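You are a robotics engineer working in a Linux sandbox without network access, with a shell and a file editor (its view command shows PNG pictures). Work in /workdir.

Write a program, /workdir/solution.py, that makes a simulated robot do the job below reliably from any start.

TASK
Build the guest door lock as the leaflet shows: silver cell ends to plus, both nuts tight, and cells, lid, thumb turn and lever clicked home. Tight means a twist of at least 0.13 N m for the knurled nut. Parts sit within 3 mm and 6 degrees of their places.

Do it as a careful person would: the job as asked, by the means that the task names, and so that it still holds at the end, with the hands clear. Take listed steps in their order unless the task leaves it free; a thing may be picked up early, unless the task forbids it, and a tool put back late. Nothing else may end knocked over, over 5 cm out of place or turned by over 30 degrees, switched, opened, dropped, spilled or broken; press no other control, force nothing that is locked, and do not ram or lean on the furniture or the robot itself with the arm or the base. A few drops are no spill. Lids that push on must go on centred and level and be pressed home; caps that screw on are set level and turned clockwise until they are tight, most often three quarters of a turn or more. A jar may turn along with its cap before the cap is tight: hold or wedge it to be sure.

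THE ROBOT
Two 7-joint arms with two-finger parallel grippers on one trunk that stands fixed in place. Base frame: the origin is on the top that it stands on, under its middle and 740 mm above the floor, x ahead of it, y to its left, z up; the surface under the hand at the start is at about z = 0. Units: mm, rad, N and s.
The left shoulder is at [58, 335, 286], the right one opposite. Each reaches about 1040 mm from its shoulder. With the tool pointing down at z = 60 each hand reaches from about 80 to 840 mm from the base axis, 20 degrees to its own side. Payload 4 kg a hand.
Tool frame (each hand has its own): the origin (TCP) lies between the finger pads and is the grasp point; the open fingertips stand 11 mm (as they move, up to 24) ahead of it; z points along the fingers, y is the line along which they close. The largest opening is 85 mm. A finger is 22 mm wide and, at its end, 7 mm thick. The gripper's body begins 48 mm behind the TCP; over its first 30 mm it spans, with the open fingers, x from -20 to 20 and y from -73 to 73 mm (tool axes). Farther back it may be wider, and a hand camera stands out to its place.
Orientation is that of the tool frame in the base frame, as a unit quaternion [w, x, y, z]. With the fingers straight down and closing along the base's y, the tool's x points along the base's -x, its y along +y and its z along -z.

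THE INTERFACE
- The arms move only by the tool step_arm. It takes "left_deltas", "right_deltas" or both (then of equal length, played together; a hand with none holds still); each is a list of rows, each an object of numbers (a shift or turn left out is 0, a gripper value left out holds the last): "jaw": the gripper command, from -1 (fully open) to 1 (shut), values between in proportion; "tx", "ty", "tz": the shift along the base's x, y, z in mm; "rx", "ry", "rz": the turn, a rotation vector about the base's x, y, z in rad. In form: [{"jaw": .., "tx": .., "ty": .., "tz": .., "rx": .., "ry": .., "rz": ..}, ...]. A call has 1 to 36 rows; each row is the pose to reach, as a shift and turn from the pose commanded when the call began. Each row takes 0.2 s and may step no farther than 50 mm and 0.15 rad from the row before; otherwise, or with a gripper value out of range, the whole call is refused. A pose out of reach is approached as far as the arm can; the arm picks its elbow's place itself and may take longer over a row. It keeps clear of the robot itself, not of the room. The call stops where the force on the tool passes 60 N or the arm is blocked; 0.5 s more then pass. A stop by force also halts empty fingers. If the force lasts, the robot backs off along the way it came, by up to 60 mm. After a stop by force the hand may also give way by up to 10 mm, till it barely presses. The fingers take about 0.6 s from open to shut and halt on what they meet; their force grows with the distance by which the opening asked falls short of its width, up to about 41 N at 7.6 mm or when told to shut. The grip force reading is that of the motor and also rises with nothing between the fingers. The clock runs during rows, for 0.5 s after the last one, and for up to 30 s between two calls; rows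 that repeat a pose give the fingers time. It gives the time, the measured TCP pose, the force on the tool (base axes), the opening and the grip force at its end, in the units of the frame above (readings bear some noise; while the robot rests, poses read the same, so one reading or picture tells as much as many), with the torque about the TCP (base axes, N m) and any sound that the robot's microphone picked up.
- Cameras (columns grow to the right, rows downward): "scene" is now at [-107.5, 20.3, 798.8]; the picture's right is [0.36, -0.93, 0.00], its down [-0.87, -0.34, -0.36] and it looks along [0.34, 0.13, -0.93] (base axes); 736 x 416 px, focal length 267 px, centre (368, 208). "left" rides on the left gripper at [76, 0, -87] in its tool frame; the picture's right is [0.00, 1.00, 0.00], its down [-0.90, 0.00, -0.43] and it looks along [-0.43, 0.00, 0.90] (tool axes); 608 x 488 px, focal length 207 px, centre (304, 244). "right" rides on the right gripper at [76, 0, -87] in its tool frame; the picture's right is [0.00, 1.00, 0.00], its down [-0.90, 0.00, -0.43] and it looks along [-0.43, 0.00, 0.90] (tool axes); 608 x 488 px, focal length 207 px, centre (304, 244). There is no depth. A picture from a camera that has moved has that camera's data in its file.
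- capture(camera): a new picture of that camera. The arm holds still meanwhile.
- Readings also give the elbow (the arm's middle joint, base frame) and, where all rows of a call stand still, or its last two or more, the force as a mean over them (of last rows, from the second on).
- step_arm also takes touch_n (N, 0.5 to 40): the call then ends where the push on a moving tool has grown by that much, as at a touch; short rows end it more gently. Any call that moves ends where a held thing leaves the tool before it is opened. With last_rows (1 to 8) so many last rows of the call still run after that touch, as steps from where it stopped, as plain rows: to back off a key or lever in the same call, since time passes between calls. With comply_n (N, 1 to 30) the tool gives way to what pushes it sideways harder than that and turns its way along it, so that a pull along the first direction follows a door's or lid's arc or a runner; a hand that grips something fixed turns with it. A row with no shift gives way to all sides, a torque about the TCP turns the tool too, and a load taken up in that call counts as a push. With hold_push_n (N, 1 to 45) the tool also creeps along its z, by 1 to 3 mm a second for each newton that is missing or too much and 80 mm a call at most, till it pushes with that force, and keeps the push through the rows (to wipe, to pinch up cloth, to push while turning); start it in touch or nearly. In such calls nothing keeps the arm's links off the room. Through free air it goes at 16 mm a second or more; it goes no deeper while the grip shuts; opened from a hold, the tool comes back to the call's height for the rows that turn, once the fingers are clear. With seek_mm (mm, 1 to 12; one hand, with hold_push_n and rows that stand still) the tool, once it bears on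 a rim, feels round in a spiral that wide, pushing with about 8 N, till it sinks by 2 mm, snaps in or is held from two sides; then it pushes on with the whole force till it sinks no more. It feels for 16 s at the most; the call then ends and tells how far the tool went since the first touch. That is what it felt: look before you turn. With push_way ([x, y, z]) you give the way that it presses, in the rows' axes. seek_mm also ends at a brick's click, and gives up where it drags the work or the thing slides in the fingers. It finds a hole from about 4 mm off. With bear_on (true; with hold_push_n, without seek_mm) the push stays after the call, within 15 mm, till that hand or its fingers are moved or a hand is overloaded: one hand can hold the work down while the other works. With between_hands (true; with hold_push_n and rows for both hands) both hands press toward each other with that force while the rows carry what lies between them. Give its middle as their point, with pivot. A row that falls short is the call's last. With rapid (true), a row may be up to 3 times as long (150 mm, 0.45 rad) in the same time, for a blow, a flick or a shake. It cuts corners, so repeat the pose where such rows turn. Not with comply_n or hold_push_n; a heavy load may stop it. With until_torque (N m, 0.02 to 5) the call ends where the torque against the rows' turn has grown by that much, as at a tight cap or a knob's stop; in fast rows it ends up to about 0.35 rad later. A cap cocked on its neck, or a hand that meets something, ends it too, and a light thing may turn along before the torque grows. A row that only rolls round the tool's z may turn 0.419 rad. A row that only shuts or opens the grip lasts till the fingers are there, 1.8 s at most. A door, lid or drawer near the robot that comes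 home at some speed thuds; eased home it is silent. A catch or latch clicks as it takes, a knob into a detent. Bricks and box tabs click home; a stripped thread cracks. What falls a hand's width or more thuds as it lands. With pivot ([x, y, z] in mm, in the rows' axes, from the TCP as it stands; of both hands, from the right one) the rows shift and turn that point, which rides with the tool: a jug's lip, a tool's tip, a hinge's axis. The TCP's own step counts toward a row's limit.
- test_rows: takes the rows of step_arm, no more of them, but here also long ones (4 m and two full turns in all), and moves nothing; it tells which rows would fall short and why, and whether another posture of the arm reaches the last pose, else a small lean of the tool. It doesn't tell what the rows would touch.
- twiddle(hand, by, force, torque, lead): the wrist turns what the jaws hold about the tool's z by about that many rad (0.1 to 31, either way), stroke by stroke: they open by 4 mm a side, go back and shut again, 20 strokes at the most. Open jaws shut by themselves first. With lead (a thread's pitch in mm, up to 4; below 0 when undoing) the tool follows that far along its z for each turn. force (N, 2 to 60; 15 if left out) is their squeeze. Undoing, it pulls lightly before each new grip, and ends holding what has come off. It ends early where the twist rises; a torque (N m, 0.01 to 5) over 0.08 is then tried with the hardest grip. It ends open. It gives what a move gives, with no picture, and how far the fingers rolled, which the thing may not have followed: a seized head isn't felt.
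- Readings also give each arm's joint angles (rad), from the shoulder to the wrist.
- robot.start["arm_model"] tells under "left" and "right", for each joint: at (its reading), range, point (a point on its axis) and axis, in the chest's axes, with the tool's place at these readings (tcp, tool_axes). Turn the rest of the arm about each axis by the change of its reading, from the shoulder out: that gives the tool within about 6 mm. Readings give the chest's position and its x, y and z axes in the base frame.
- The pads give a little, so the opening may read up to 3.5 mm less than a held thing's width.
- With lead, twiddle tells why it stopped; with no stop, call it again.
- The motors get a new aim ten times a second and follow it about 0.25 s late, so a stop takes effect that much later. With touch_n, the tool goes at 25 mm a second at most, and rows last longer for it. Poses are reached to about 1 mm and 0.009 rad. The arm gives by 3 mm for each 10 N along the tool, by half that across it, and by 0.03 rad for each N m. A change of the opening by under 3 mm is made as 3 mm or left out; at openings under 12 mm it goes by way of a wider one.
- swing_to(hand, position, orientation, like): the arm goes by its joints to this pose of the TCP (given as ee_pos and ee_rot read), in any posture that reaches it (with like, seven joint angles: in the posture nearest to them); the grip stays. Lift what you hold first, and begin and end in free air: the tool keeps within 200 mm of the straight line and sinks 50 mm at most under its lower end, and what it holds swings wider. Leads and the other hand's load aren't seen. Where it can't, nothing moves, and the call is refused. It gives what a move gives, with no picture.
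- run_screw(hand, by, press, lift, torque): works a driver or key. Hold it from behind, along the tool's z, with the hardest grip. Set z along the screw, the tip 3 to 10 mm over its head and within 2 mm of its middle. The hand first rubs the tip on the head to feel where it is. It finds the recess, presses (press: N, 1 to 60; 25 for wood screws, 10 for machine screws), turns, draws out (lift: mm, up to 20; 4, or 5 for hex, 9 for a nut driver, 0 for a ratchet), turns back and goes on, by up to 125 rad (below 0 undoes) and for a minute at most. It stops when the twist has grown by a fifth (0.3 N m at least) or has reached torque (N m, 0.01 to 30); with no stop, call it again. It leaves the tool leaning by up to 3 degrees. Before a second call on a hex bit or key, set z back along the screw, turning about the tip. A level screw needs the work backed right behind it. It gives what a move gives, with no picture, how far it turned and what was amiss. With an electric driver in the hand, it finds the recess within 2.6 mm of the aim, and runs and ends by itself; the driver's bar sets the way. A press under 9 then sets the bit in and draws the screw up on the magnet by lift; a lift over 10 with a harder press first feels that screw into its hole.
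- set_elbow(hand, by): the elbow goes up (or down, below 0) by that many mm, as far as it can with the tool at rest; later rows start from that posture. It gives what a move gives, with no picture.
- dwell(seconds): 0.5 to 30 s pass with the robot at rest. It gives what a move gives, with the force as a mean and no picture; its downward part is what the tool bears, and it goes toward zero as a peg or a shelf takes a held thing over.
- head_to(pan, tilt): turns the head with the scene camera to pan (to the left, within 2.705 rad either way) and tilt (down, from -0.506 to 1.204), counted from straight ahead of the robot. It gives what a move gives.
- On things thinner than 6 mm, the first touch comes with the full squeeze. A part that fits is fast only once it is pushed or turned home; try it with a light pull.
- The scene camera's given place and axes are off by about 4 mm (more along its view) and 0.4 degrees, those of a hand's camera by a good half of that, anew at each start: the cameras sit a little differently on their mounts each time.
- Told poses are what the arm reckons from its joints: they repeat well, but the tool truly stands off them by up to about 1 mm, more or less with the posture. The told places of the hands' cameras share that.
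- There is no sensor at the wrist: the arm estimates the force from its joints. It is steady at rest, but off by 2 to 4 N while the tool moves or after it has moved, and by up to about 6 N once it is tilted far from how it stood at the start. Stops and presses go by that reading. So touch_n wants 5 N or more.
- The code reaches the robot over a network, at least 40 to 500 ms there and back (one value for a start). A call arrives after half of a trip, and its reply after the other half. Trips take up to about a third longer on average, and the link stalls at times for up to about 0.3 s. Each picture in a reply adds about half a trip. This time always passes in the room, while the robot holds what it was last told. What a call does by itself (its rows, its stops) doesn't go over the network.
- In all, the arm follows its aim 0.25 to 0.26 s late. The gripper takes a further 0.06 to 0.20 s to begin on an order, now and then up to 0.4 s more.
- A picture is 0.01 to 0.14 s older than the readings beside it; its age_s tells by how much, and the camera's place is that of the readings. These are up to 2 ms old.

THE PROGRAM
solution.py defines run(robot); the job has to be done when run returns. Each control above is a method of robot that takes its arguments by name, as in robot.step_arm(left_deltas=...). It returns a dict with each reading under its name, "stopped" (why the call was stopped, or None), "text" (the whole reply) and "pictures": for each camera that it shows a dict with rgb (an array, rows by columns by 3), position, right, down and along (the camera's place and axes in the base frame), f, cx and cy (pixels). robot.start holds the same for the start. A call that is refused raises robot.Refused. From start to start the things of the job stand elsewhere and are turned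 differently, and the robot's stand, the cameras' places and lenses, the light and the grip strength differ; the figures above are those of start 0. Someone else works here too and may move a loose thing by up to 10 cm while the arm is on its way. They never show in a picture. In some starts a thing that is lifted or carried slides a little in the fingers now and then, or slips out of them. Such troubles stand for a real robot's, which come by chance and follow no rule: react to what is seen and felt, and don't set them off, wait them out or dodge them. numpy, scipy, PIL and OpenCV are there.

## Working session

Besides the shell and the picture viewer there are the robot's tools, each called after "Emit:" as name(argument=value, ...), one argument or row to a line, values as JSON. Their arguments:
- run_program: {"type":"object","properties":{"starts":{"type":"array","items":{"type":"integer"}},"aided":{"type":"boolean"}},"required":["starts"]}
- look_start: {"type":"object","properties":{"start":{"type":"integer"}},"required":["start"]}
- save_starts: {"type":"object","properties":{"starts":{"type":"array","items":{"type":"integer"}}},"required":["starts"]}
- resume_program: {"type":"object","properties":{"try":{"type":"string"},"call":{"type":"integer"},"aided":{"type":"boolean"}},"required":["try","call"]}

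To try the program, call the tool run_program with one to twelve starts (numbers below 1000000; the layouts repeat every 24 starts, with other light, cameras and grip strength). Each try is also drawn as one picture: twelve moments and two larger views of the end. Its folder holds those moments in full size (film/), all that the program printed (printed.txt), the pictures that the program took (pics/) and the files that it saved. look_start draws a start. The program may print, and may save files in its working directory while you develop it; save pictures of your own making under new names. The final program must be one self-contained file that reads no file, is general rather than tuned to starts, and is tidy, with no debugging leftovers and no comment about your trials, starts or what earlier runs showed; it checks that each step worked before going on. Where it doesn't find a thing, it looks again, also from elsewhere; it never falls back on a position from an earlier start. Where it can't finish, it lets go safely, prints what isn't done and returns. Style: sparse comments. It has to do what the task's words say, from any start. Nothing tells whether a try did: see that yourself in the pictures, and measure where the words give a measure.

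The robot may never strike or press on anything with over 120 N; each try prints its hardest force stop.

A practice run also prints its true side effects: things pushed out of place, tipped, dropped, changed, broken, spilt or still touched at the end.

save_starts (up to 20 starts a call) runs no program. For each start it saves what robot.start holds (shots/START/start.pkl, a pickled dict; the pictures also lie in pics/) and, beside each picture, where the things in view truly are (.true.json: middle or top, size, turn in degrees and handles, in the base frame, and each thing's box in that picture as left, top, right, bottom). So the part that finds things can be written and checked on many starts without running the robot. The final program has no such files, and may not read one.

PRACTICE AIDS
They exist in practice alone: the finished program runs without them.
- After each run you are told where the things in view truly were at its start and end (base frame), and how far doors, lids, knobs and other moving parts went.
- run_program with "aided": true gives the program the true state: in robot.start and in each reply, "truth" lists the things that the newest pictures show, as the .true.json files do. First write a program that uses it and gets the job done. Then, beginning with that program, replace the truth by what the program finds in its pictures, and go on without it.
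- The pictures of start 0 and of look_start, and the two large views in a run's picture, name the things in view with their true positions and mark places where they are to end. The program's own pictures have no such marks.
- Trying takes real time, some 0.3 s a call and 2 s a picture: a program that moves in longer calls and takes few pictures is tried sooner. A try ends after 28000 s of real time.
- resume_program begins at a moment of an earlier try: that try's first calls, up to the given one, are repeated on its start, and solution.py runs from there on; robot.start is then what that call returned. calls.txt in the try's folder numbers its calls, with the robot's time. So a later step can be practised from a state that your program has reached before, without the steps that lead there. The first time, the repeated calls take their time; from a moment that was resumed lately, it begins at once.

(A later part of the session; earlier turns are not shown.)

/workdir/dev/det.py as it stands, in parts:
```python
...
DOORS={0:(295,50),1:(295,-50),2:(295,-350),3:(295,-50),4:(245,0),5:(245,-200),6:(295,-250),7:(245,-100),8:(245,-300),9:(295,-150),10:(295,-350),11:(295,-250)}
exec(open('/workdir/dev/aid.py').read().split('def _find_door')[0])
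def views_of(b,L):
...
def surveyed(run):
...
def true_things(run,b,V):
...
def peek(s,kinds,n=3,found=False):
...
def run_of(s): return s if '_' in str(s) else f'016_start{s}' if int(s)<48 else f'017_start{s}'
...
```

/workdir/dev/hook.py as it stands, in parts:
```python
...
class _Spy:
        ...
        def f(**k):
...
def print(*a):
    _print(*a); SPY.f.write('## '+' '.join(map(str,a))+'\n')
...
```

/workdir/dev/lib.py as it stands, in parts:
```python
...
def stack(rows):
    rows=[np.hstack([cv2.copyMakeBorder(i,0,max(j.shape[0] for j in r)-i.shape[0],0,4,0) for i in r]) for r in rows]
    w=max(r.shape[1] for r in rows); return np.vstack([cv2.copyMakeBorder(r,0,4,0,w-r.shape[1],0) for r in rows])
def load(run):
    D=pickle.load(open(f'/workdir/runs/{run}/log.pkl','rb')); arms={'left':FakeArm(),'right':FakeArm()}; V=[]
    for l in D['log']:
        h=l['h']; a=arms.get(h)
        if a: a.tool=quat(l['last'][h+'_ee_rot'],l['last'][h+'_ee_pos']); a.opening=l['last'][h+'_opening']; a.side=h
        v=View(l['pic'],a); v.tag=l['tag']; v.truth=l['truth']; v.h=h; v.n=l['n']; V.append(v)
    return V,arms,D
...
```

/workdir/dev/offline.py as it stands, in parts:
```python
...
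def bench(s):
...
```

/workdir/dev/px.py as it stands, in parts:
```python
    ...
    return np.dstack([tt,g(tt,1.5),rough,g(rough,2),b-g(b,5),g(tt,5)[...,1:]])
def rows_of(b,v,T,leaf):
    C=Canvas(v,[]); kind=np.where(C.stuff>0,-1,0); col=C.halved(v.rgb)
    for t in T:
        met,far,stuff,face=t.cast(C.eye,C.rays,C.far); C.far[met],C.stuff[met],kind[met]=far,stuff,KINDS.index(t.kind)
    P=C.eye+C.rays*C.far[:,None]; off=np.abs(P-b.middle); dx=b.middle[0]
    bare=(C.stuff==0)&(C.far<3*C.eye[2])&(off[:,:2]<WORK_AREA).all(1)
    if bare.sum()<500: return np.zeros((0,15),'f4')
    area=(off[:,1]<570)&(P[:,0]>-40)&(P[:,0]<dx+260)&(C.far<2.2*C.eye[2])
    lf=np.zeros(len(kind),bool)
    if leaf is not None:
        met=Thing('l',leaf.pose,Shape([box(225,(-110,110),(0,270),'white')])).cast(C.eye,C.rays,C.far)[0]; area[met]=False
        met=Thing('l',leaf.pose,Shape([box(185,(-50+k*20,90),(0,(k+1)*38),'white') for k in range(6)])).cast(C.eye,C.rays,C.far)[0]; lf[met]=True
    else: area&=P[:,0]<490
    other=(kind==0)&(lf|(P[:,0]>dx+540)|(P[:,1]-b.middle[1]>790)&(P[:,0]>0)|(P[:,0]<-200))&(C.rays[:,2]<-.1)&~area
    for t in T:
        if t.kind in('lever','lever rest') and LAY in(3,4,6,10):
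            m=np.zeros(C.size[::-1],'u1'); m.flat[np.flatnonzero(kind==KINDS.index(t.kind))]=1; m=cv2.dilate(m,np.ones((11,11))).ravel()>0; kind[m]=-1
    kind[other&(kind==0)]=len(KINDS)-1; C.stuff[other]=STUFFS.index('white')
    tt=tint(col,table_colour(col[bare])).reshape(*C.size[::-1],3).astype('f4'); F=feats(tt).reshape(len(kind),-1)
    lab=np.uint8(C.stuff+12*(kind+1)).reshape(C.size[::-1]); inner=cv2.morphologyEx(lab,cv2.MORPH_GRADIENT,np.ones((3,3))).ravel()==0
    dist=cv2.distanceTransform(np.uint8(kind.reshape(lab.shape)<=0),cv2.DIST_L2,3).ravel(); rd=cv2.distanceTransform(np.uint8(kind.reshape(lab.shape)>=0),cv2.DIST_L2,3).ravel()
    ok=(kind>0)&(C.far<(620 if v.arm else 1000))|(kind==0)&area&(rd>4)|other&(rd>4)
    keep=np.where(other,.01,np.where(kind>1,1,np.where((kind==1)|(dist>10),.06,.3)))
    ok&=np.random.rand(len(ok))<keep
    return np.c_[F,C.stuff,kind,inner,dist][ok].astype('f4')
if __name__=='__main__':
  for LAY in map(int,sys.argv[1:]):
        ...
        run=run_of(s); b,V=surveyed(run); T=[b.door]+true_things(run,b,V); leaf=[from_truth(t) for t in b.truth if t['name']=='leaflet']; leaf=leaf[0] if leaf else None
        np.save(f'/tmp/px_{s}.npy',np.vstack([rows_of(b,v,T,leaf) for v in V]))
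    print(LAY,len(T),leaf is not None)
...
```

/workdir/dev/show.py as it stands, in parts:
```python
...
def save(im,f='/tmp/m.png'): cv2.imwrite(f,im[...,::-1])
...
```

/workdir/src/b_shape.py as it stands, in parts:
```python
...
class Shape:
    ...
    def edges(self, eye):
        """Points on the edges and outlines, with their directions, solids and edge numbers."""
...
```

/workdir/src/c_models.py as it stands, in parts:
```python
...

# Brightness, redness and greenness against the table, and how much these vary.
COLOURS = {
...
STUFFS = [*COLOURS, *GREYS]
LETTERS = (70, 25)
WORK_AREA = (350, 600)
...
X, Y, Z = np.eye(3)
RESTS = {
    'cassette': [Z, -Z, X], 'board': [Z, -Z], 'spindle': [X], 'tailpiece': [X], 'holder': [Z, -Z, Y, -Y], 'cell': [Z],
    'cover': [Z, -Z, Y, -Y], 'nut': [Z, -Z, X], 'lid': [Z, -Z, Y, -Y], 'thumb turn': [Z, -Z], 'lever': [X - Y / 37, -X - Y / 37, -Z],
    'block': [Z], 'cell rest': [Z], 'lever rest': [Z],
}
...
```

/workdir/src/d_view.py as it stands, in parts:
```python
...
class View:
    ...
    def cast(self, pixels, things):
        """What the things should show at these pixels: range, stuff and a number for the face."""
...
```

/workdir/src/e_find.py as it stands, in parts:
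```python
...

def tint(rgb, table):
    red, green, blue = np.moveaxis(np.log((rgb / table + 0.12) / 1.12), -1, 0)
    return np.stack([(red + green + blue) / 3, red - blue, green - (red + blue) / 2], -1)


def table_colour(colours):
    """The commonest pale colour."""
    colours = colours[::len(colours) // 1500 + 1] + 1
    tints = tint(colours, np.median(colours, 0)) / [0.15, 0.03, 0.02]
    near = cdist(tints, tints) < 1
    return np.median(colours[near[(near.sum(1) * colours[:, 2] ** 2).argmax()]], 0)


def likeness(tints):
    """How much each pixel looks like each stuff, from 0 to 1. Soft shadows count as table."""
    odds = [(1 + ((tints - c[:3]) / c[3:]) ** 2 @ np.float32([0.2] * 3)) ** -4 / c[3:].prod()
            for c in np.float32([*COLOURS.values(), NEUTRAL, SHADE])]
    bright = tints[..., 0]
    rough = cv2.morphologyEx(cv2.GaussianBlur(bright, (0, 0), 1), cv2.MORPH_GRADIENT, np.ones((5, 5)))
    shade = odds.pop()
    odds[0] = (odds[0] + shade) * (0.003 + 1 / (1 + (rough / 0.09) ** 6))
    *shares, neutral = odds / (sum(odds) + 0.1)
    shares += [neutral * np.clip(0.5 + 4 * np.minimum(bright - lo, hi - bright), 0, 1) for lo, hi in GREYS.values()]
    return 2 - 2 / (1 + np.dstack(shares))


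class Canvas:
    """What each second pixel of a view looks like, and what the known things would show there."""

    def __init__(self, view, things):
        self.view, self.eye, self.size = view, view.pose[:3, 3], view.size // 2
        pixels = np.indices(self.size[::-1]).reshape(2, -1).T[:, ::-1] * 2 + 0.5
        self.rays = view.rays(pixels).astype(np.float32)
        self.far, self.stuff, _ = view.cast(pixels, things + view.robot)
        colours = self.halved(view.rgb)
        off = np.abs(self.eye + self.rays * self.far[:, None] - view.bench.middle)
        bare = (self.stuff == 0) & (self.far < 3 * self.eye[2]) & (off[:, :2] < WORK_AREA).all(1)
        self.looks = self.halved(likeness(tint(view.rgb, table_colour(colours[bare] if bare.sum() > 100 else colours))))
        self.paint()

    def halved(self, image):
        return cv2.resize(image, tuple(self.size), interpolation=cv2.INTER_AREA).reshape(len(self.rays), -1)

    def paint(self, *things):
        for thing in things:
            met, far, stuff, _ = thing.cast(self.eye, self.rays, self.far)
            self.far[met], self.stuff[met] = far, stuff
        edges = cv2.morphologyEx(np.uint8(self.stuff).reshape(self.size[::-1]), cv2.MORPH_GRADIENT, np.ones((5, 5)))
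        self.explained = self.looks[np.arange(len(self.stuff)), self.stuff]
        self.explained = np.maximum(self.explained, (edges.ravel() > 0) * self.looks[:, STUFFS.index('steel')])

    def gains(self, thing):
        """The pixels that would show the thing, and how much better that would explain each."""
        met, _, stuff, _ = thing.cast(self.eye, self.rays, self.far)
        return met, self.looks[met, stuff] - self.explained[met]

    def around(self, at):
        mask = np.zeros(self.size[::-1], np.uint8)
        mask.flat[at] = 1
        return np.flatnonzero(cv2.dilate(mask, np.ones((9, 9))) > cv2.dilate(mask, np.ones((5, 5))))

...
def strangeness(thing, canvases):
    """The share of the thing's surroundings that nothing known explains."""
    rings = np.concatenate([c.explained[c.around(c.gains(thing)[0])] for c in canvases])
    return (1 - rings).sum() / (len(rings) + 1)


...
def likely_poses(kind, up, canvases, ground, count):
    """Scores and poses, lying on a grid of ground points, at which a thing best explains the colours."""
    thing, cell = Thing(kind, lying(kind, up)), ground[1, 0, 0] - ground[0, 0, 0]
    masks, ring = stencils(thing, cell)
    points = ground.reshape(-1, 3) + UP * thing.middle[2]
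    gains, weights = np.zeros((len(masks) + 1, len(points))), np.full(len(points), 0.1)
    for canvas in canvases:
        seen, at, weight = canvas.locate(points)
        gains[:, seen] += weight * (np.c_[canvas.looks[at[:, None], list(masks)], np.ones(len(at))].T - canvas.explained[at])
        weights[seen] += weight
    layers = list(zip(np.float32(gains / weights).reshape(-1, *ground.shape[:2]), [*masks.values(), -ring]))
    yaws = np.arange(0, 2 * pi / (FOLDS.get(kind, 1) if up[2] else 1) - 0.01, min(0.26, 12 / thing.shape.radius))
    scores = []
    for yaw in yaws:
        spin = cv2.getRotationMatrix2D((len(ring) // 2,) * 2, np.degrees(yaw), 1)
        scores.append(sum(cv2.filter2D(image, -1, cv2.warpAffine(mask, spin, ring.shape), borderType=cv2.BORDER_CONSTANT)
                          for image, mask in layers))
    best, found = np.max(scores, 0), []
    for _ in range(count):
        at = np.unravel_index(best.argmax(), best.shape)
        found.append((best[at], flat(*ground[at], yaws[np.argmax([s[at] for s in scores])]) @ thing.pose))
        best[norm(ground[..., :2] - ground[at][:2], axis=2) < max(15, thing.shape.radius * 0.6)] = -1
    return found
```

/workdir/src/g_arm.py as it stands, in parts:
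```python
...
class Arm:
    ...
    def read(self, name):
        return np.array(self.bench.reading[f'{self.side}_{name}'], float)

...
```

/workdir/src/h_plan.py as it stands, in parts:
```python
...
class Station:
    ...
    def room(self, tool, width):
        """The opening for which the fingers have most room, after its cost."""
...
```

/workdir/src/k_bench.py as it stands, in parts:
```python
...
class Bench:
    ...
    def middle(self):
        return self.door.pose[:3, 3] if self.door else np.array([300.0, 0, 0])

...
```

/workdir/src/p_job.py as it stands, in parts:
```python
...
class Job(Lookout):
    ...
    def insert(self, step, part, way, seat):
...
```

```bash
cd /workdir/dev; export OMP_NUM_THREADS=1 OPENBLAS_NUM_THREADS=1; cat > tr.py <<'EOF'
import sys; sys.path.insert(0,'/workdir/dev')
from det import *
KINDS=['table','door']+list(RESTS)+['other']
rng=np.random.default_rng(0)
D={int(f.split('_')[1][:-4]):np.load(f) for f in glob.glob('/tmp/px_*.npy')}
NF=11
def table(keys):
    A=[];W=[]
    for s in keys:
        a=D[s]; st,kind,inner=a[:,NF].astype(int),a[:,NF+1].astype(int),a[:,NF+2]
        drop=(kind==1)&(st!=1)&(st!=STUFFS.index('steel'))|(st==STUFFS.index('black'))&(kind!=KINDS.index('holder'))|(st==STUFFS.index('white'))&(kind!=len(KINDS)-1)
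        a,st,kind,inner=a[~drop],st[~drop],kind[~drop],inner[~drop]
        w=np.where(inner>0,1,.35); g=st*32+kind; n=np.bincount(g,w)[g]
        w=w/(n+np.where(kind==0,0,60))*np.where(kind==1,.3,1)*np.where(st==0,1,1)*(1 if s<72 else .5)
        A.append(a); W.append(w)
    A,W=np.vstack(A),np.concatenate(W); y=A[:,NF].astype(int); tot=np.bincount(y,W)
    prior=np.array([4,.6,1,1.3,.4,.8,.3,1.2,1,.8,.5]); W=W/tot[y]*prior[y]
    return A,y,W/W.sum()
def train(A,y,W,cols,H,steps=30000,seed=0):
    rng=np.random.default_rng(seed); X=A[:,cols]; i=rng.choice(len(X),200000,p=W); mu,sd=X[i].mean(0),X[i].std(0); X=(X-mu)/sd
    P=[rng.normal(size=(len(cols),H))*.4,np.zeros(H),rng.normal(size=(H,11))*.2,np.zeros(11)]; M=[p*0 for p in P]; Vv=[p*0 for p in P]
    idx=rng.choice(len(X),(2000,512),p=W)
    for k in range(steps):
        if k%2000==0: idx=rng.choice(len(X),(2000,512),p=W)
        i=idx[k%2000]; x=X[i]; jit=rng.normal(size=(512,3))*[.05,.008,.004]
        for j,c in enumerate(cols):
            if c in JIT: x[:,j]+=jit[:,JIT[c]]/sd[j]
        h=np.maximum(x@P[0]+P[1],0); z=h@P[2]+P[3]; p=np.exp(z-z.max(1,keepdims=True)); p/=p.sum(1,keepdims=True); p[np.arange(512),y[i]]-=1; p/=512
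        dh=p@P[2].T*(h>0); G=[x.T@dh+1e-4*P[0],dh.sum(0),h.T@p+1e-4*P[2],p.sum(0)]; lr=.01*(1-k/steps)+1e-4
        for a,g,m,v in zip(P,G,M,Vv): m*=.9; m+=.1*g; v*=.999; v+=.001*g*g; a-=lr*m/(np.sqrt(v/(1-.999**(k+1)))+1e-8)
    return P[0]/sd[:,None],P[1]-(mu/sd)@P[0],P[2],P[3]
JIT={0:0,1:1,2:2,3:0,4:1,5:2,9:1,10:2}
def pred(P,X):
    z=np.maximum(X@P[0]+P[1],0)@P[2]+P[3]; p=np.exp(z-z.max(1,keepdims=True)); return p/p.sum(1,keepdims=True)
def report(P,cols,keys):
    A,y,W=table(keys); p=pred(P,A[:,cols]); own=p[np.arange(len(y)),y]
    return 'nll %.3f '%-(W*np.log(own+1e-4)).sum()+' '.join('%s %.2f/%.2f'%(STUFFS[k][:3],np.average(own[y==k],weights=W[y==k]),np.average(p[y==k,0],weights=W[y==k])) for k in (0,2,3,7,8,9,10))
if __name__=='__main__':
    keys=sorted(D); test=[k for k in keys if k%4==0]; tr=table([k for k in keys if k not in test])
    for spec in sys.argv[1:]:
        cols,H=eval(spec); P=train(*tr,cols,H,12000); print(spec,report(P,cols,test),'\n    52:',report(P,cols,[52]),flush=True)
EOF
time (python3 tr.py "[0,1,2,6],12" "[0,1,2,6],24" "[0,1,2,6,7,8],16" > /tmp/a.txt & python3 tr.py "list(range(11)),12" "list(range(11)),16" "list(range(11)),32" >/tmp/b.txt; wait); cat /tmp/a.txt /tmp/b.txt
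```

```text
[0,1,2,6],12 nll 0.298 tab 0.94/0.94 woo 0.87/0.00 bra 0.94/0.00 ste 0.56/0.10 gre 0.63/0.10 bla 0.77/0.02 whi 0.72/0.01 
    52: nll 0.411 tab 0.88/0.88 woo 0.90/0.00 bra 0.95/0.00 ste 0.49/0.10 gre 0.61/0.14 bla 0.72/0.03 whi 0.68/0.01
[0,1,2,6],24 nll 0.268 tab 0.95/0.95 woo 0.88/0.00 bra 0.94/0.00 ste 0.58/0.08 gre 0.65/0.09 bla 0.80/0.01 whi 0.73/0.00 
    52: nll 0.388 tab 0.89/0.89 woo 0.90/0.00 bra 0.95/0.00 ste 0.51/0.08 gre 0.60/0.14 bla 0.75/0.02 whi 0.68/0.00
[0,1,2,6,7,8],16 nll 0.242 tab 0.95/0.95 woo 0.88/0.00 bra 0.94/0.00 ste 0.64/0.07 gre 0.67/0.10 bla 0.86/0.02 whi 0.79/0.00 
    52: nll 0.331 tab 0.93/0.93 woo 0.91/0.00 bra 0.96/0.00 ste 0.62/0.10 gre 0.56/0.24 bla 0.92/0.01 whi 0.79/0.00
list(range(11)),12 nll 0.193 tab 0.97/0.97 woo 0.90/0.00 bra 0.95/0.00 ste 0.74/0.07 gre 0.80/0.05 bla 0.91/0.01 whi 0.83/0.01 
    52: nll 0.294 tab 0.93/0.93 woo 0.93/0.00 bra 0.96/0.00 ste 0.66/0.10 gre 0.84/0.04 bla 0.91/0.00 whi 0.81/0.01
list(range(11)),16 nll 0.177 tab 0.97/0.97 woo 0.90/0.00 bra 0.96/0.00 ste 0.76/0.06 gre 0.80/0.06 bla 0.91/0.01 whi 0.86/0.01 
    52: nll 0.289 tab 0.95/0.95 woo 0.93/0.00 bra 0.97/0.00 ste 0.71/0.09 gre 0.82/0.08 bla 0.92/0.00 whi 0.83/0.01
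list(range(11)),32 nll 0.150 tab 0.97/0.97 woo 0.92/0.00 bra 0.96/0.00 ste 0.79/0.06 gre 0.82/0.05 bla 0.92/0.01 whi 0.90/0.01 
    52: nll 0.257 tab 0.95/0.95 woo 0.95/0.00 bra 0.97/0.00 ste 0.72/0.11 gre 0.77/0.11 bla 0.94/0.00 whi 0.88/0.01
real	0m25.826s
user	0m43.999s
sys	0m2.078s
```

```bash
cd /workdir/dev; export OMP_NUM_THREADS=1 OPENBLAS_NUM_THREADS=1; python3 - <<'EOF'
s=open('px.py').read()
s=s.replace("def rows_of(b,v,T,leaf):\n","""def zoomed(v):
    import copy; u=copy.copy(v); u.rgb=cv2.resize(v.rgb,None,fx=2,fy=2,interpolation=cv2.INTER_CUBIC).clip(0,255); u.size=v.size*2; u.f=v.f*2; u.centre=v.centre*2+.5; return u
def rows_of(b,v,T,leaf):
""")
s=s.replace("np.vstack([rows_of(b,v,T,leaf) for v in V]))","np.vstack([rows_of(b,v,T,leaf) for v in V]+[rows_of(b,zoomed(v),T,leaf)[::4] for v in V[s%3::3]]))")
open('px.py','w').write(s)
EOF
(python3 px.py 0 1 2 3 4 5 & python3 px.py 6 7 8 9 10 11; wait) >/dev/null 2>&1
cat > mknet.py <<'EOF'
from tr import *
cols=list(range(11)); T=table(sorted(D)); best=None
for seed in range(3):
    P=train(*T,cols,16,40000,seed); r=report(P,cols,sorted(D)); print(r,flush=True)
    if best is None or r<best[0]: best=r,P
W1,b1,W2,b2=best[1]
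k=np.abs(W2).max(1)/9.9; W2=W2/k[:,None]; W1=W1*k; b1=b1*k
Wi=np.rint(np.c_[W1.T,b1]*10).astype(int); Wo=np.rint(W2*10).astype(int); bo=np.rint((b2-b2.mean())*10).astype(int)
print(report((Wi[:,:-1].T/10,Wi[:,-1]/10,Wo/10,bo/10),cols,sorted(D)))
pickle.dump((Wi,Wo,bo),open('net.pkl','wb')); print(np.c_[Wi,Wo],bo)
EOF
time python3 mknet.py
```

```text
nll 0.165 tab 0.96/0.96 woo 0.91/0.00 bra 0.95/0.00 ste 0.77/0.06 gre 0.82/0.04 bla 0.90/0.01 whi 0.83/0.01
nll 0.162 tab 0.97/0.97 woo 0.91/0.00 bra 0.95/0.00 ste 0.77/0.06 gre 0.82/0.04 bla 0.90/0.01 whi 0.82/0.02
nll 0.167 tab 0.96/0.96 woo 0.90/0.00 bra 0.95/0.00 ste 0.78/0.06 gre 0.82/0.04 bla 0.89/0.01 whi 0.81/0.02
nll 0.183 tab 0.94/0.94 woo 0.86/0.00 bra 0.94/0.00 ste 0.83/0.03 gre 0.78/0.03 bla 0.90/0.01 whi 0.80/0.01
[[   0    2  -14    1    7  -41    0   -5   -3    1  -36    4   42   90  -25  -76  -65   69  -31   99    1  -65   -3]
 [  -3   48  -82   11   13 -102    1    4    6    7   37    1  -99    4   39  -27   -5   -3   15   49   40  -31    8]
 [   4   13   -7    4    6    2   -6   -2   10    3   -5   -1  -99   86   96   12  -42  -28   33   -7  -50    7    9]
 [ -12   -2  -34    5    9 -113   -3   10   12  -15  -27    0   19    2  -79  -30  -11  -14   60  -76  -28   99   41]
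 [  -2    4   -5    4   -3   10    1    0   12   -2  -17    1    7  -49  -58   53  -27   38    4   99    3  -16  -58]
 [   7  -14   29   -6  -10   48    1   -3   -3   64 -122   -1   15   29  -15  -21   26   12   15   34  -99  -12   11]
 [   5   -1   19    5    0   -4    0   -6    0    3   12    4   85  -99  -14   53   40  -11  -17  -85  -38  -21   75]
 [  -5  -16  -47   -2  -15  -58    1   -1    3   -2  -46   -3  -30  -36   64   -2   -1   39    7   33  -99  -55   84]
 [   5   32  -57    5   18  -22    5   -1   -9   10    8   -4   99    0   -4   50    5   12   -1  -62  -83   26   -6]
 [  -1  -17    0    3  -10  -13   -3    4    3    3   86    3   71   -5   18  -25   16   41  -25    3   17  -99  -16]
 [   2   -2    6    0    7   28    0   -1    3   18  -33    2   86   -7   -8   64   -4  -88  -63  -99   69   -5   54]
 [  -5  -19  -28   -6  -12  -51    1   -7    2   18   17    2  -18  -53    9   23  -48   23   11  -16   99   39  -78]
 [  -1   -6    8   -4   -3  -12   -9  -11   -3   -1   12    5   21    4  -53   13  -13  -45  -57   24   13    6   99]
 [   1   -6   -1    7   22   36   -1    3   -3   13   33   -4  -35  -31  -21  -28   -5   -1   -1   75   99   -3  -83]
 [  -5    0   51    4  -15   44   -1   -1    7  -17   31    6   21    7  -99   25   68   29  -46   58  -40    8  -43]
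 [   3    2   20    3    0   14   -1    7   -6    7    6    1  -99  -50  -51   92   38  -79  -34   22   45   26   85]] [ 22 -19  43 -21 -15  -5 -18  20  15  -1 -21]
real	1m35.552s
user	1m31.384s
sys	0m4.001s
```

```bash
cd /workdir/dev; export OMP_NUM_THREADS=1 OPENBLAS_NUM_THREADS=1; cat > mknet.py <<'EOF'
from tr import *
cols=list(range(11)); T=table(sorted(D)); best=None
for seed in range(1,int(sys.argv[1])+1):
    P=train(*T,cols,16,40000,seed); r=report(P,cols,sorted(D)); print(r,flush=True)
    if best is None or r<best[0]: best=r,P
W1,b1,W2,b2=best[1]
k=np.abs(W2).max(1)/9.9; k=np.minimum(k,9.99/np.abs(W1).max(0)); W2=W2/k[:,None]; W1=W1*k; b1=b1*k
Wi=np.rint(np.c_[W1.T,b1]*100).astype(int); Wo=np.rint(W2*10).astype(int); bo=np.rint((b2-b2.mean())*10).astype(int)
print(report((Wi[:,:-1].T/100,Wi[:,-1]/100,Wo/10,bo/10),cols,sorted(D)))
M=np.vstack([np.c_[Wi,Wo],np.r_[np.zeros(11,int),100,bo]])
text='\n'.join(''.join('%5d'%x for x in r) for r in M)
s=open('/workdir/src/e_find.py').read(); i=s.index("NET = np.array('''")+len("NET = np.array('''"); j=s.index("'''",i)
open('/workdir/src/e_find.py','w').write(s[:i]+'\n'+text+'\n'+s[j:])
EOF
cd /workdir; python3 - <<'EOF'
s=open('src/c_models.py').read()
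i=s.index('# Brightness, redness'); j=s.index('LETTERS =')
s=s[:i]+"STUFFS = ['table', 'door', 'wood', 'brass', 'green', 'blue', 'red', 'steel', 'grey', 'black', 'white']\n"+s[j:]
open('src/c_models.py','w').write(s)
s=open('src/e_find.py').read()
s=s.replace('''

def tint(rgb, table):
''','''
# A small network that tells the stuffs apart, in light and in shade. A row is one unit: eleven
# weights for the cues and a bias, in hundredths, then its votes for the stuffs, in tenths.
NET = np.array(\'\'\'
\'\'\'.split(), np.float32).reshape(-1, 12 + len(STUFFS))


def tint(rgb, table):
    """Brightness, redness and greenness against the table."""
''',1)
i=s.index('def likeness'); j=s.index('class Canvas')
s=s[:i]+'''def likeness(tints):
    """How much each pixel looks like each stuff, from 0 to 1. The room around the bench counts as white."""
    near, wide = (cv2.GaussianBlur(tints, (0, 0), sigma) for sigma in (1.5, 5))
    rough = cv2.morphologyEx(tints[..., 0], cv2.MORPH_GRADIENT, np.ones((3, 3)))
    cues = np.dstack([tints, near, rough, cv2.GaussianBlur(rough, (0, 0), 2), (tints - wide)[..., 0], wide[..., 1:]])
    votes = np.maximum(cues.reshape(-1, 11) @ NET[:, :11].T + NET[:, 11], 0) @ NET[:, 12:] / 1000
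    odds = np.exp(votes - votes.max(1, keepdims=True))
    return 2 - 2 / (1 + odds / odds.sum(1, keepdims=True))


'''+s[j:]
i=s.index('        colours = self.halved(view.rgb)'); j=s.index('    def paint(')
s=s[:i]+'''        colours = cv2.resize(view.rgb, tuple(self.size), interpolation=cv2.INTER_AREA)
        off = np.abs(self.eye + self.rays * self.far[:, None] - view.bench.middle)
        bare = (self.stuff == 0) & (self.far < 3 * self.eye[2]) & (off[:, :2] < WORK_AREA).all(1)
        self.looks = likeness(tint(colours, table_colour(colours.reshape(-1, 3)[bare | (bare.sum() < 100)])))
        self.on_robot = (label >= 0) & (label < 1000 * len(view.robot))
        self.paint()

'''+s[j:]
s=s.replace("self.far, self.stuff, _ = view.cast(pixels, things + view.robot)","self.far, self.stuff, label = view.cast(pixels, view.robot + things)")
s=s.replace('''        self.explained = self.looks[np.arange(len(self.stuff)), self.stuff]
        self.explained = np.maximum(self.explained, (edges.ravel() > 0) * self.looks[:, STUFFS.index('steel')])
''','''        self.explained = np.maximum(self.looks[np.arange(len(self.stuff)), self.stuff], self.on_robot)
        self.explained = np.maximum(self.explained, (edges.ravel() > 0) * self.looks[:, STUFFS.index('steel')])

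    def spill(self, at, shape):
        """How far these pixels show unexplained stuff of that shape, or the room."""
        alike = self.looks[at[:, None], [*{*shape.stuff[shape.bulky], STUFFS.index('white')}]].sum(1)
        return (1 - self.explained[at]) * np.minimum(1, alike + 0.2)
''')
s=s.replace('''    """The share of the thing's surroundings that nothing known explains."""
    rings = np.concatenate([c.explained[c.around(c.gains(thing)[0])] for c in canvases])
    return (1 - rings).sum() / (len(rings) + 1)
''','''    """How far the thing seems to be a piece of something larger."""
    rings = np.concatenate([c.spill(c.around(c.gains(thing)[0]), thing.shape) for c in canvases])
    return rings.sum() / (len(rings) + 1)
''')
s=s.replace('''        gains[:, seen] += weight * (np.c_[canvas.looks[at[:, None], list(masks)], np.ones(len(at))].T - canvas.explained[at])
''','''        gains[:-1, seen] += weight * (canvas.looks[at[:, None], list(masks)].T - canvas.explained[at])
        gains[-1, seen] += weight * canvas.spill(at, thing.shape)
''')
open('src/e_find.py','w').write(s)
s=open('dev/px.py').read()
s=s.replace("C=Canvas(v,[]); kind","C=Canvas(v,[]); C.halved=lambda im:cv2.resize(im,tuple(C.size),interpolation=cv2.INTER_AREA).reshape(len(C.rays),-1); kind")
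open('dev/px.py','w').write(s)
EOF
cd dev; python3 mknet.py 2; (python3 d1.py 48 49 50 51 52 53 > /tmp/a.txt & python3 d1.py 54 56 57 58 59 >/tmp/b.txt; wait); cat /tmp/a.txt /tmp/b.txt
```

```text
nll 0.162 tab 0.97/0.97 woo 0.91/0.00 bra 0.95/0.00 ste 0.77/0.06 gre 0.82/0.04 bla 0.90/0.01 whi 0.82/0.02
nll 0.167 tab 0.96/0.96 woo 0.90/0.00 bra 0.95/0.00 ste 0.78/0.06 gre 0.82/0.04 bla 0.89/0.01 whi 0.81/0.02
nll 0.163 tab 0.96/0.96 woo 0.91/0.00 bra 0.95/0.00 ste 0.77/0.06 gre 0.82/0.04 bla 0.91/0.01 whi 0.82/0.02
== 48 23s missing [] rounds 17
  false [(0.61, 'cell', 894), (0.5, 'nut', 524), (0.4, 'nut', 121)]
== 49 22s missing [] rounds 20
  cell       q0.79 (0.80 0.30 0.31) err 841.7 -0.1 110
  false [(0.79, 'cell', 842), (0.62, 'nut', 713), (0.62, 'nut', 713)]
== 50 20s missing [] rounds 18
  nut        q0.74 (0.74 0.35 0.35) err 572.2 0.1 0
  false [(0.74, 'nut', 572), (0.74, 'cell', 689), (0.67, 'nut', 192)]
== 51 23s missing [] rounds 20
  lever      q0.94 (0.68 0.37 0.11) err 0.7 -6.8 20
  false [(0.64, 'cell', 858), (0.53, 'nut', 622), (0.41, 'cell', 893)]
== 52 29s missing ['nut'] rounds 25
  cell       q0.84 (0.60 0.37 0.13) err 2.9 -8.6 3
  thumb turn q1.11 (0.95 0.45 0.28) err 190.7 0.7 37
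  lever      q0.90 (0.63 0.39 0.12) err 1.1 -6.4 3
  ? nut ['q0.64 (0.20 0.46 0.02) e0', 'q0.46 (0.51 0.38 0.43) e220', 'q0.35 (0.59 0.36 0.59) e673']
  false [(0.59, 'cell', 876), (0.46, 'nut', 220), (0.46, 'nut', 220)]
== 53 22s missing [] rounds 19
  cover      q1.47 (0.89 0.58 0.01) err 0.2 0.2 180
  cell       q0.94 (0.64 0.35 0.05) err 3.1 0.6 13
  nut        q0.79 (0.34 0.48 0.03) err 0.1 0.0 0
  false [(0.62, 'nut', 153), (0.54, 'cell', 1050), (0.54, 'cell', 1050)]
== 54 30s missing [] rounds 20
  nut        q1.04 (0.61 0.47 0.04) err 791.5 0.1 0
  lever      q1.44 (0.87 0.59 0.02) err 2.9 3.1 7
  false [(0.68, 'cell', 847), (0.68, 'cell', 847), (0.48, 'cell', 883)]
== 56 23s missing [] rounds 19
  cover      q1.45 (0.92 0.54 0.01) err 0.1 0.2 180
  thumb turn q1.03 (0.89 0.41 0.27) err 269.5 0.3 68
  false [(0.65, 'cell', 855), (0.63, 'cell rest', 62), (0.54, 'nut', 496)]
== 57 22s missing [] rounds 19
  false [(0.76, 'cell', 956), (0.67, 'nut', 443), (0.53, 'nut', 805)]
== 58 23s missing [] rounds 20
  cover      q1.45 (0.95 0.51 0.01) err 0.2 -0.2 180
  thumb turn q0.73 (0.58 0.29 0.14) err 401.5 0.5 61
  lever      q1.02 (0.62 0.41 0.01) err 2.6 2.6 9
  false [(0.68, 'cell', 846), (0.57, 'cell', 881), (0.45, 'nut', 192)]
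== 59 18s missing [] rounds 18
  cell       q0.82 (0.77 0.35 0.30) err 698.3 0.5 74
  false [(0.82, 'cell', 698), (0.56, 'nut', 765), (0.49, 'nut', 399)]
```

```bash
cd /workdir/dev; export OMP_NUM_THREADS=1 OPENBLAS_NUM_THREADS=1; ./p <<'EOF'
from det import *
def idx(s,kind,xy):
    b,V=surveyed(run_of(s)); T=[u for u in true_things(run_of(s),b,V) if u.kind==kind]; return kind,int(np.argmin([norm(u.middle[:2]-xy) for u in T]))
save(stack(peek(49,[idx(49,'cell',(335,475))],found=True)+peek(59,[idx(59,'cell',(278,141))],found=True)+peek(52,[idx(52,'nut',(359,-287)),'thumb turn'],found=True)+peek(56,['thumb turn'],found=True)+peek(58,['thumb turn'],found=True)))
for s in (50,52,54,56,58): print(s,[(k,p[:3,3].round()) for k,p in pickle.load(open(f'/tmp/found_{s}.pkl','rb')) if k in('nut','thumb turn')])
EOF
```

```text
50 [('thumb turn', array([ 435., -719.,   -0.])), ('nut', array([ 579., -660.,   -0.])), ('nut', array([582., -88.,   0.]))]
52 [('thumb turn', array([ 412., -316.,   -0.])), ('nut', array([ 185., -408.,   -0.]))]
54 [('thumb turn', array([ 103., -464.,   -0.])), ('nut', array([ 552., -571.,    0.])), ('nut', array([110.,  87.,  -0.]))]
56 [('nut', array([ 402., -451.,    0.])), ('thumb turn', array([ 430., -769.,    0.])), ('nut', array([  37., -425.,    0.]))]
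58 [('thumb turn', array([ 627., -633.,   -0.])), ('nut', array([ 422., -497.,    0.])), ('nut', array([ 283., -650.,    0.]))]
```

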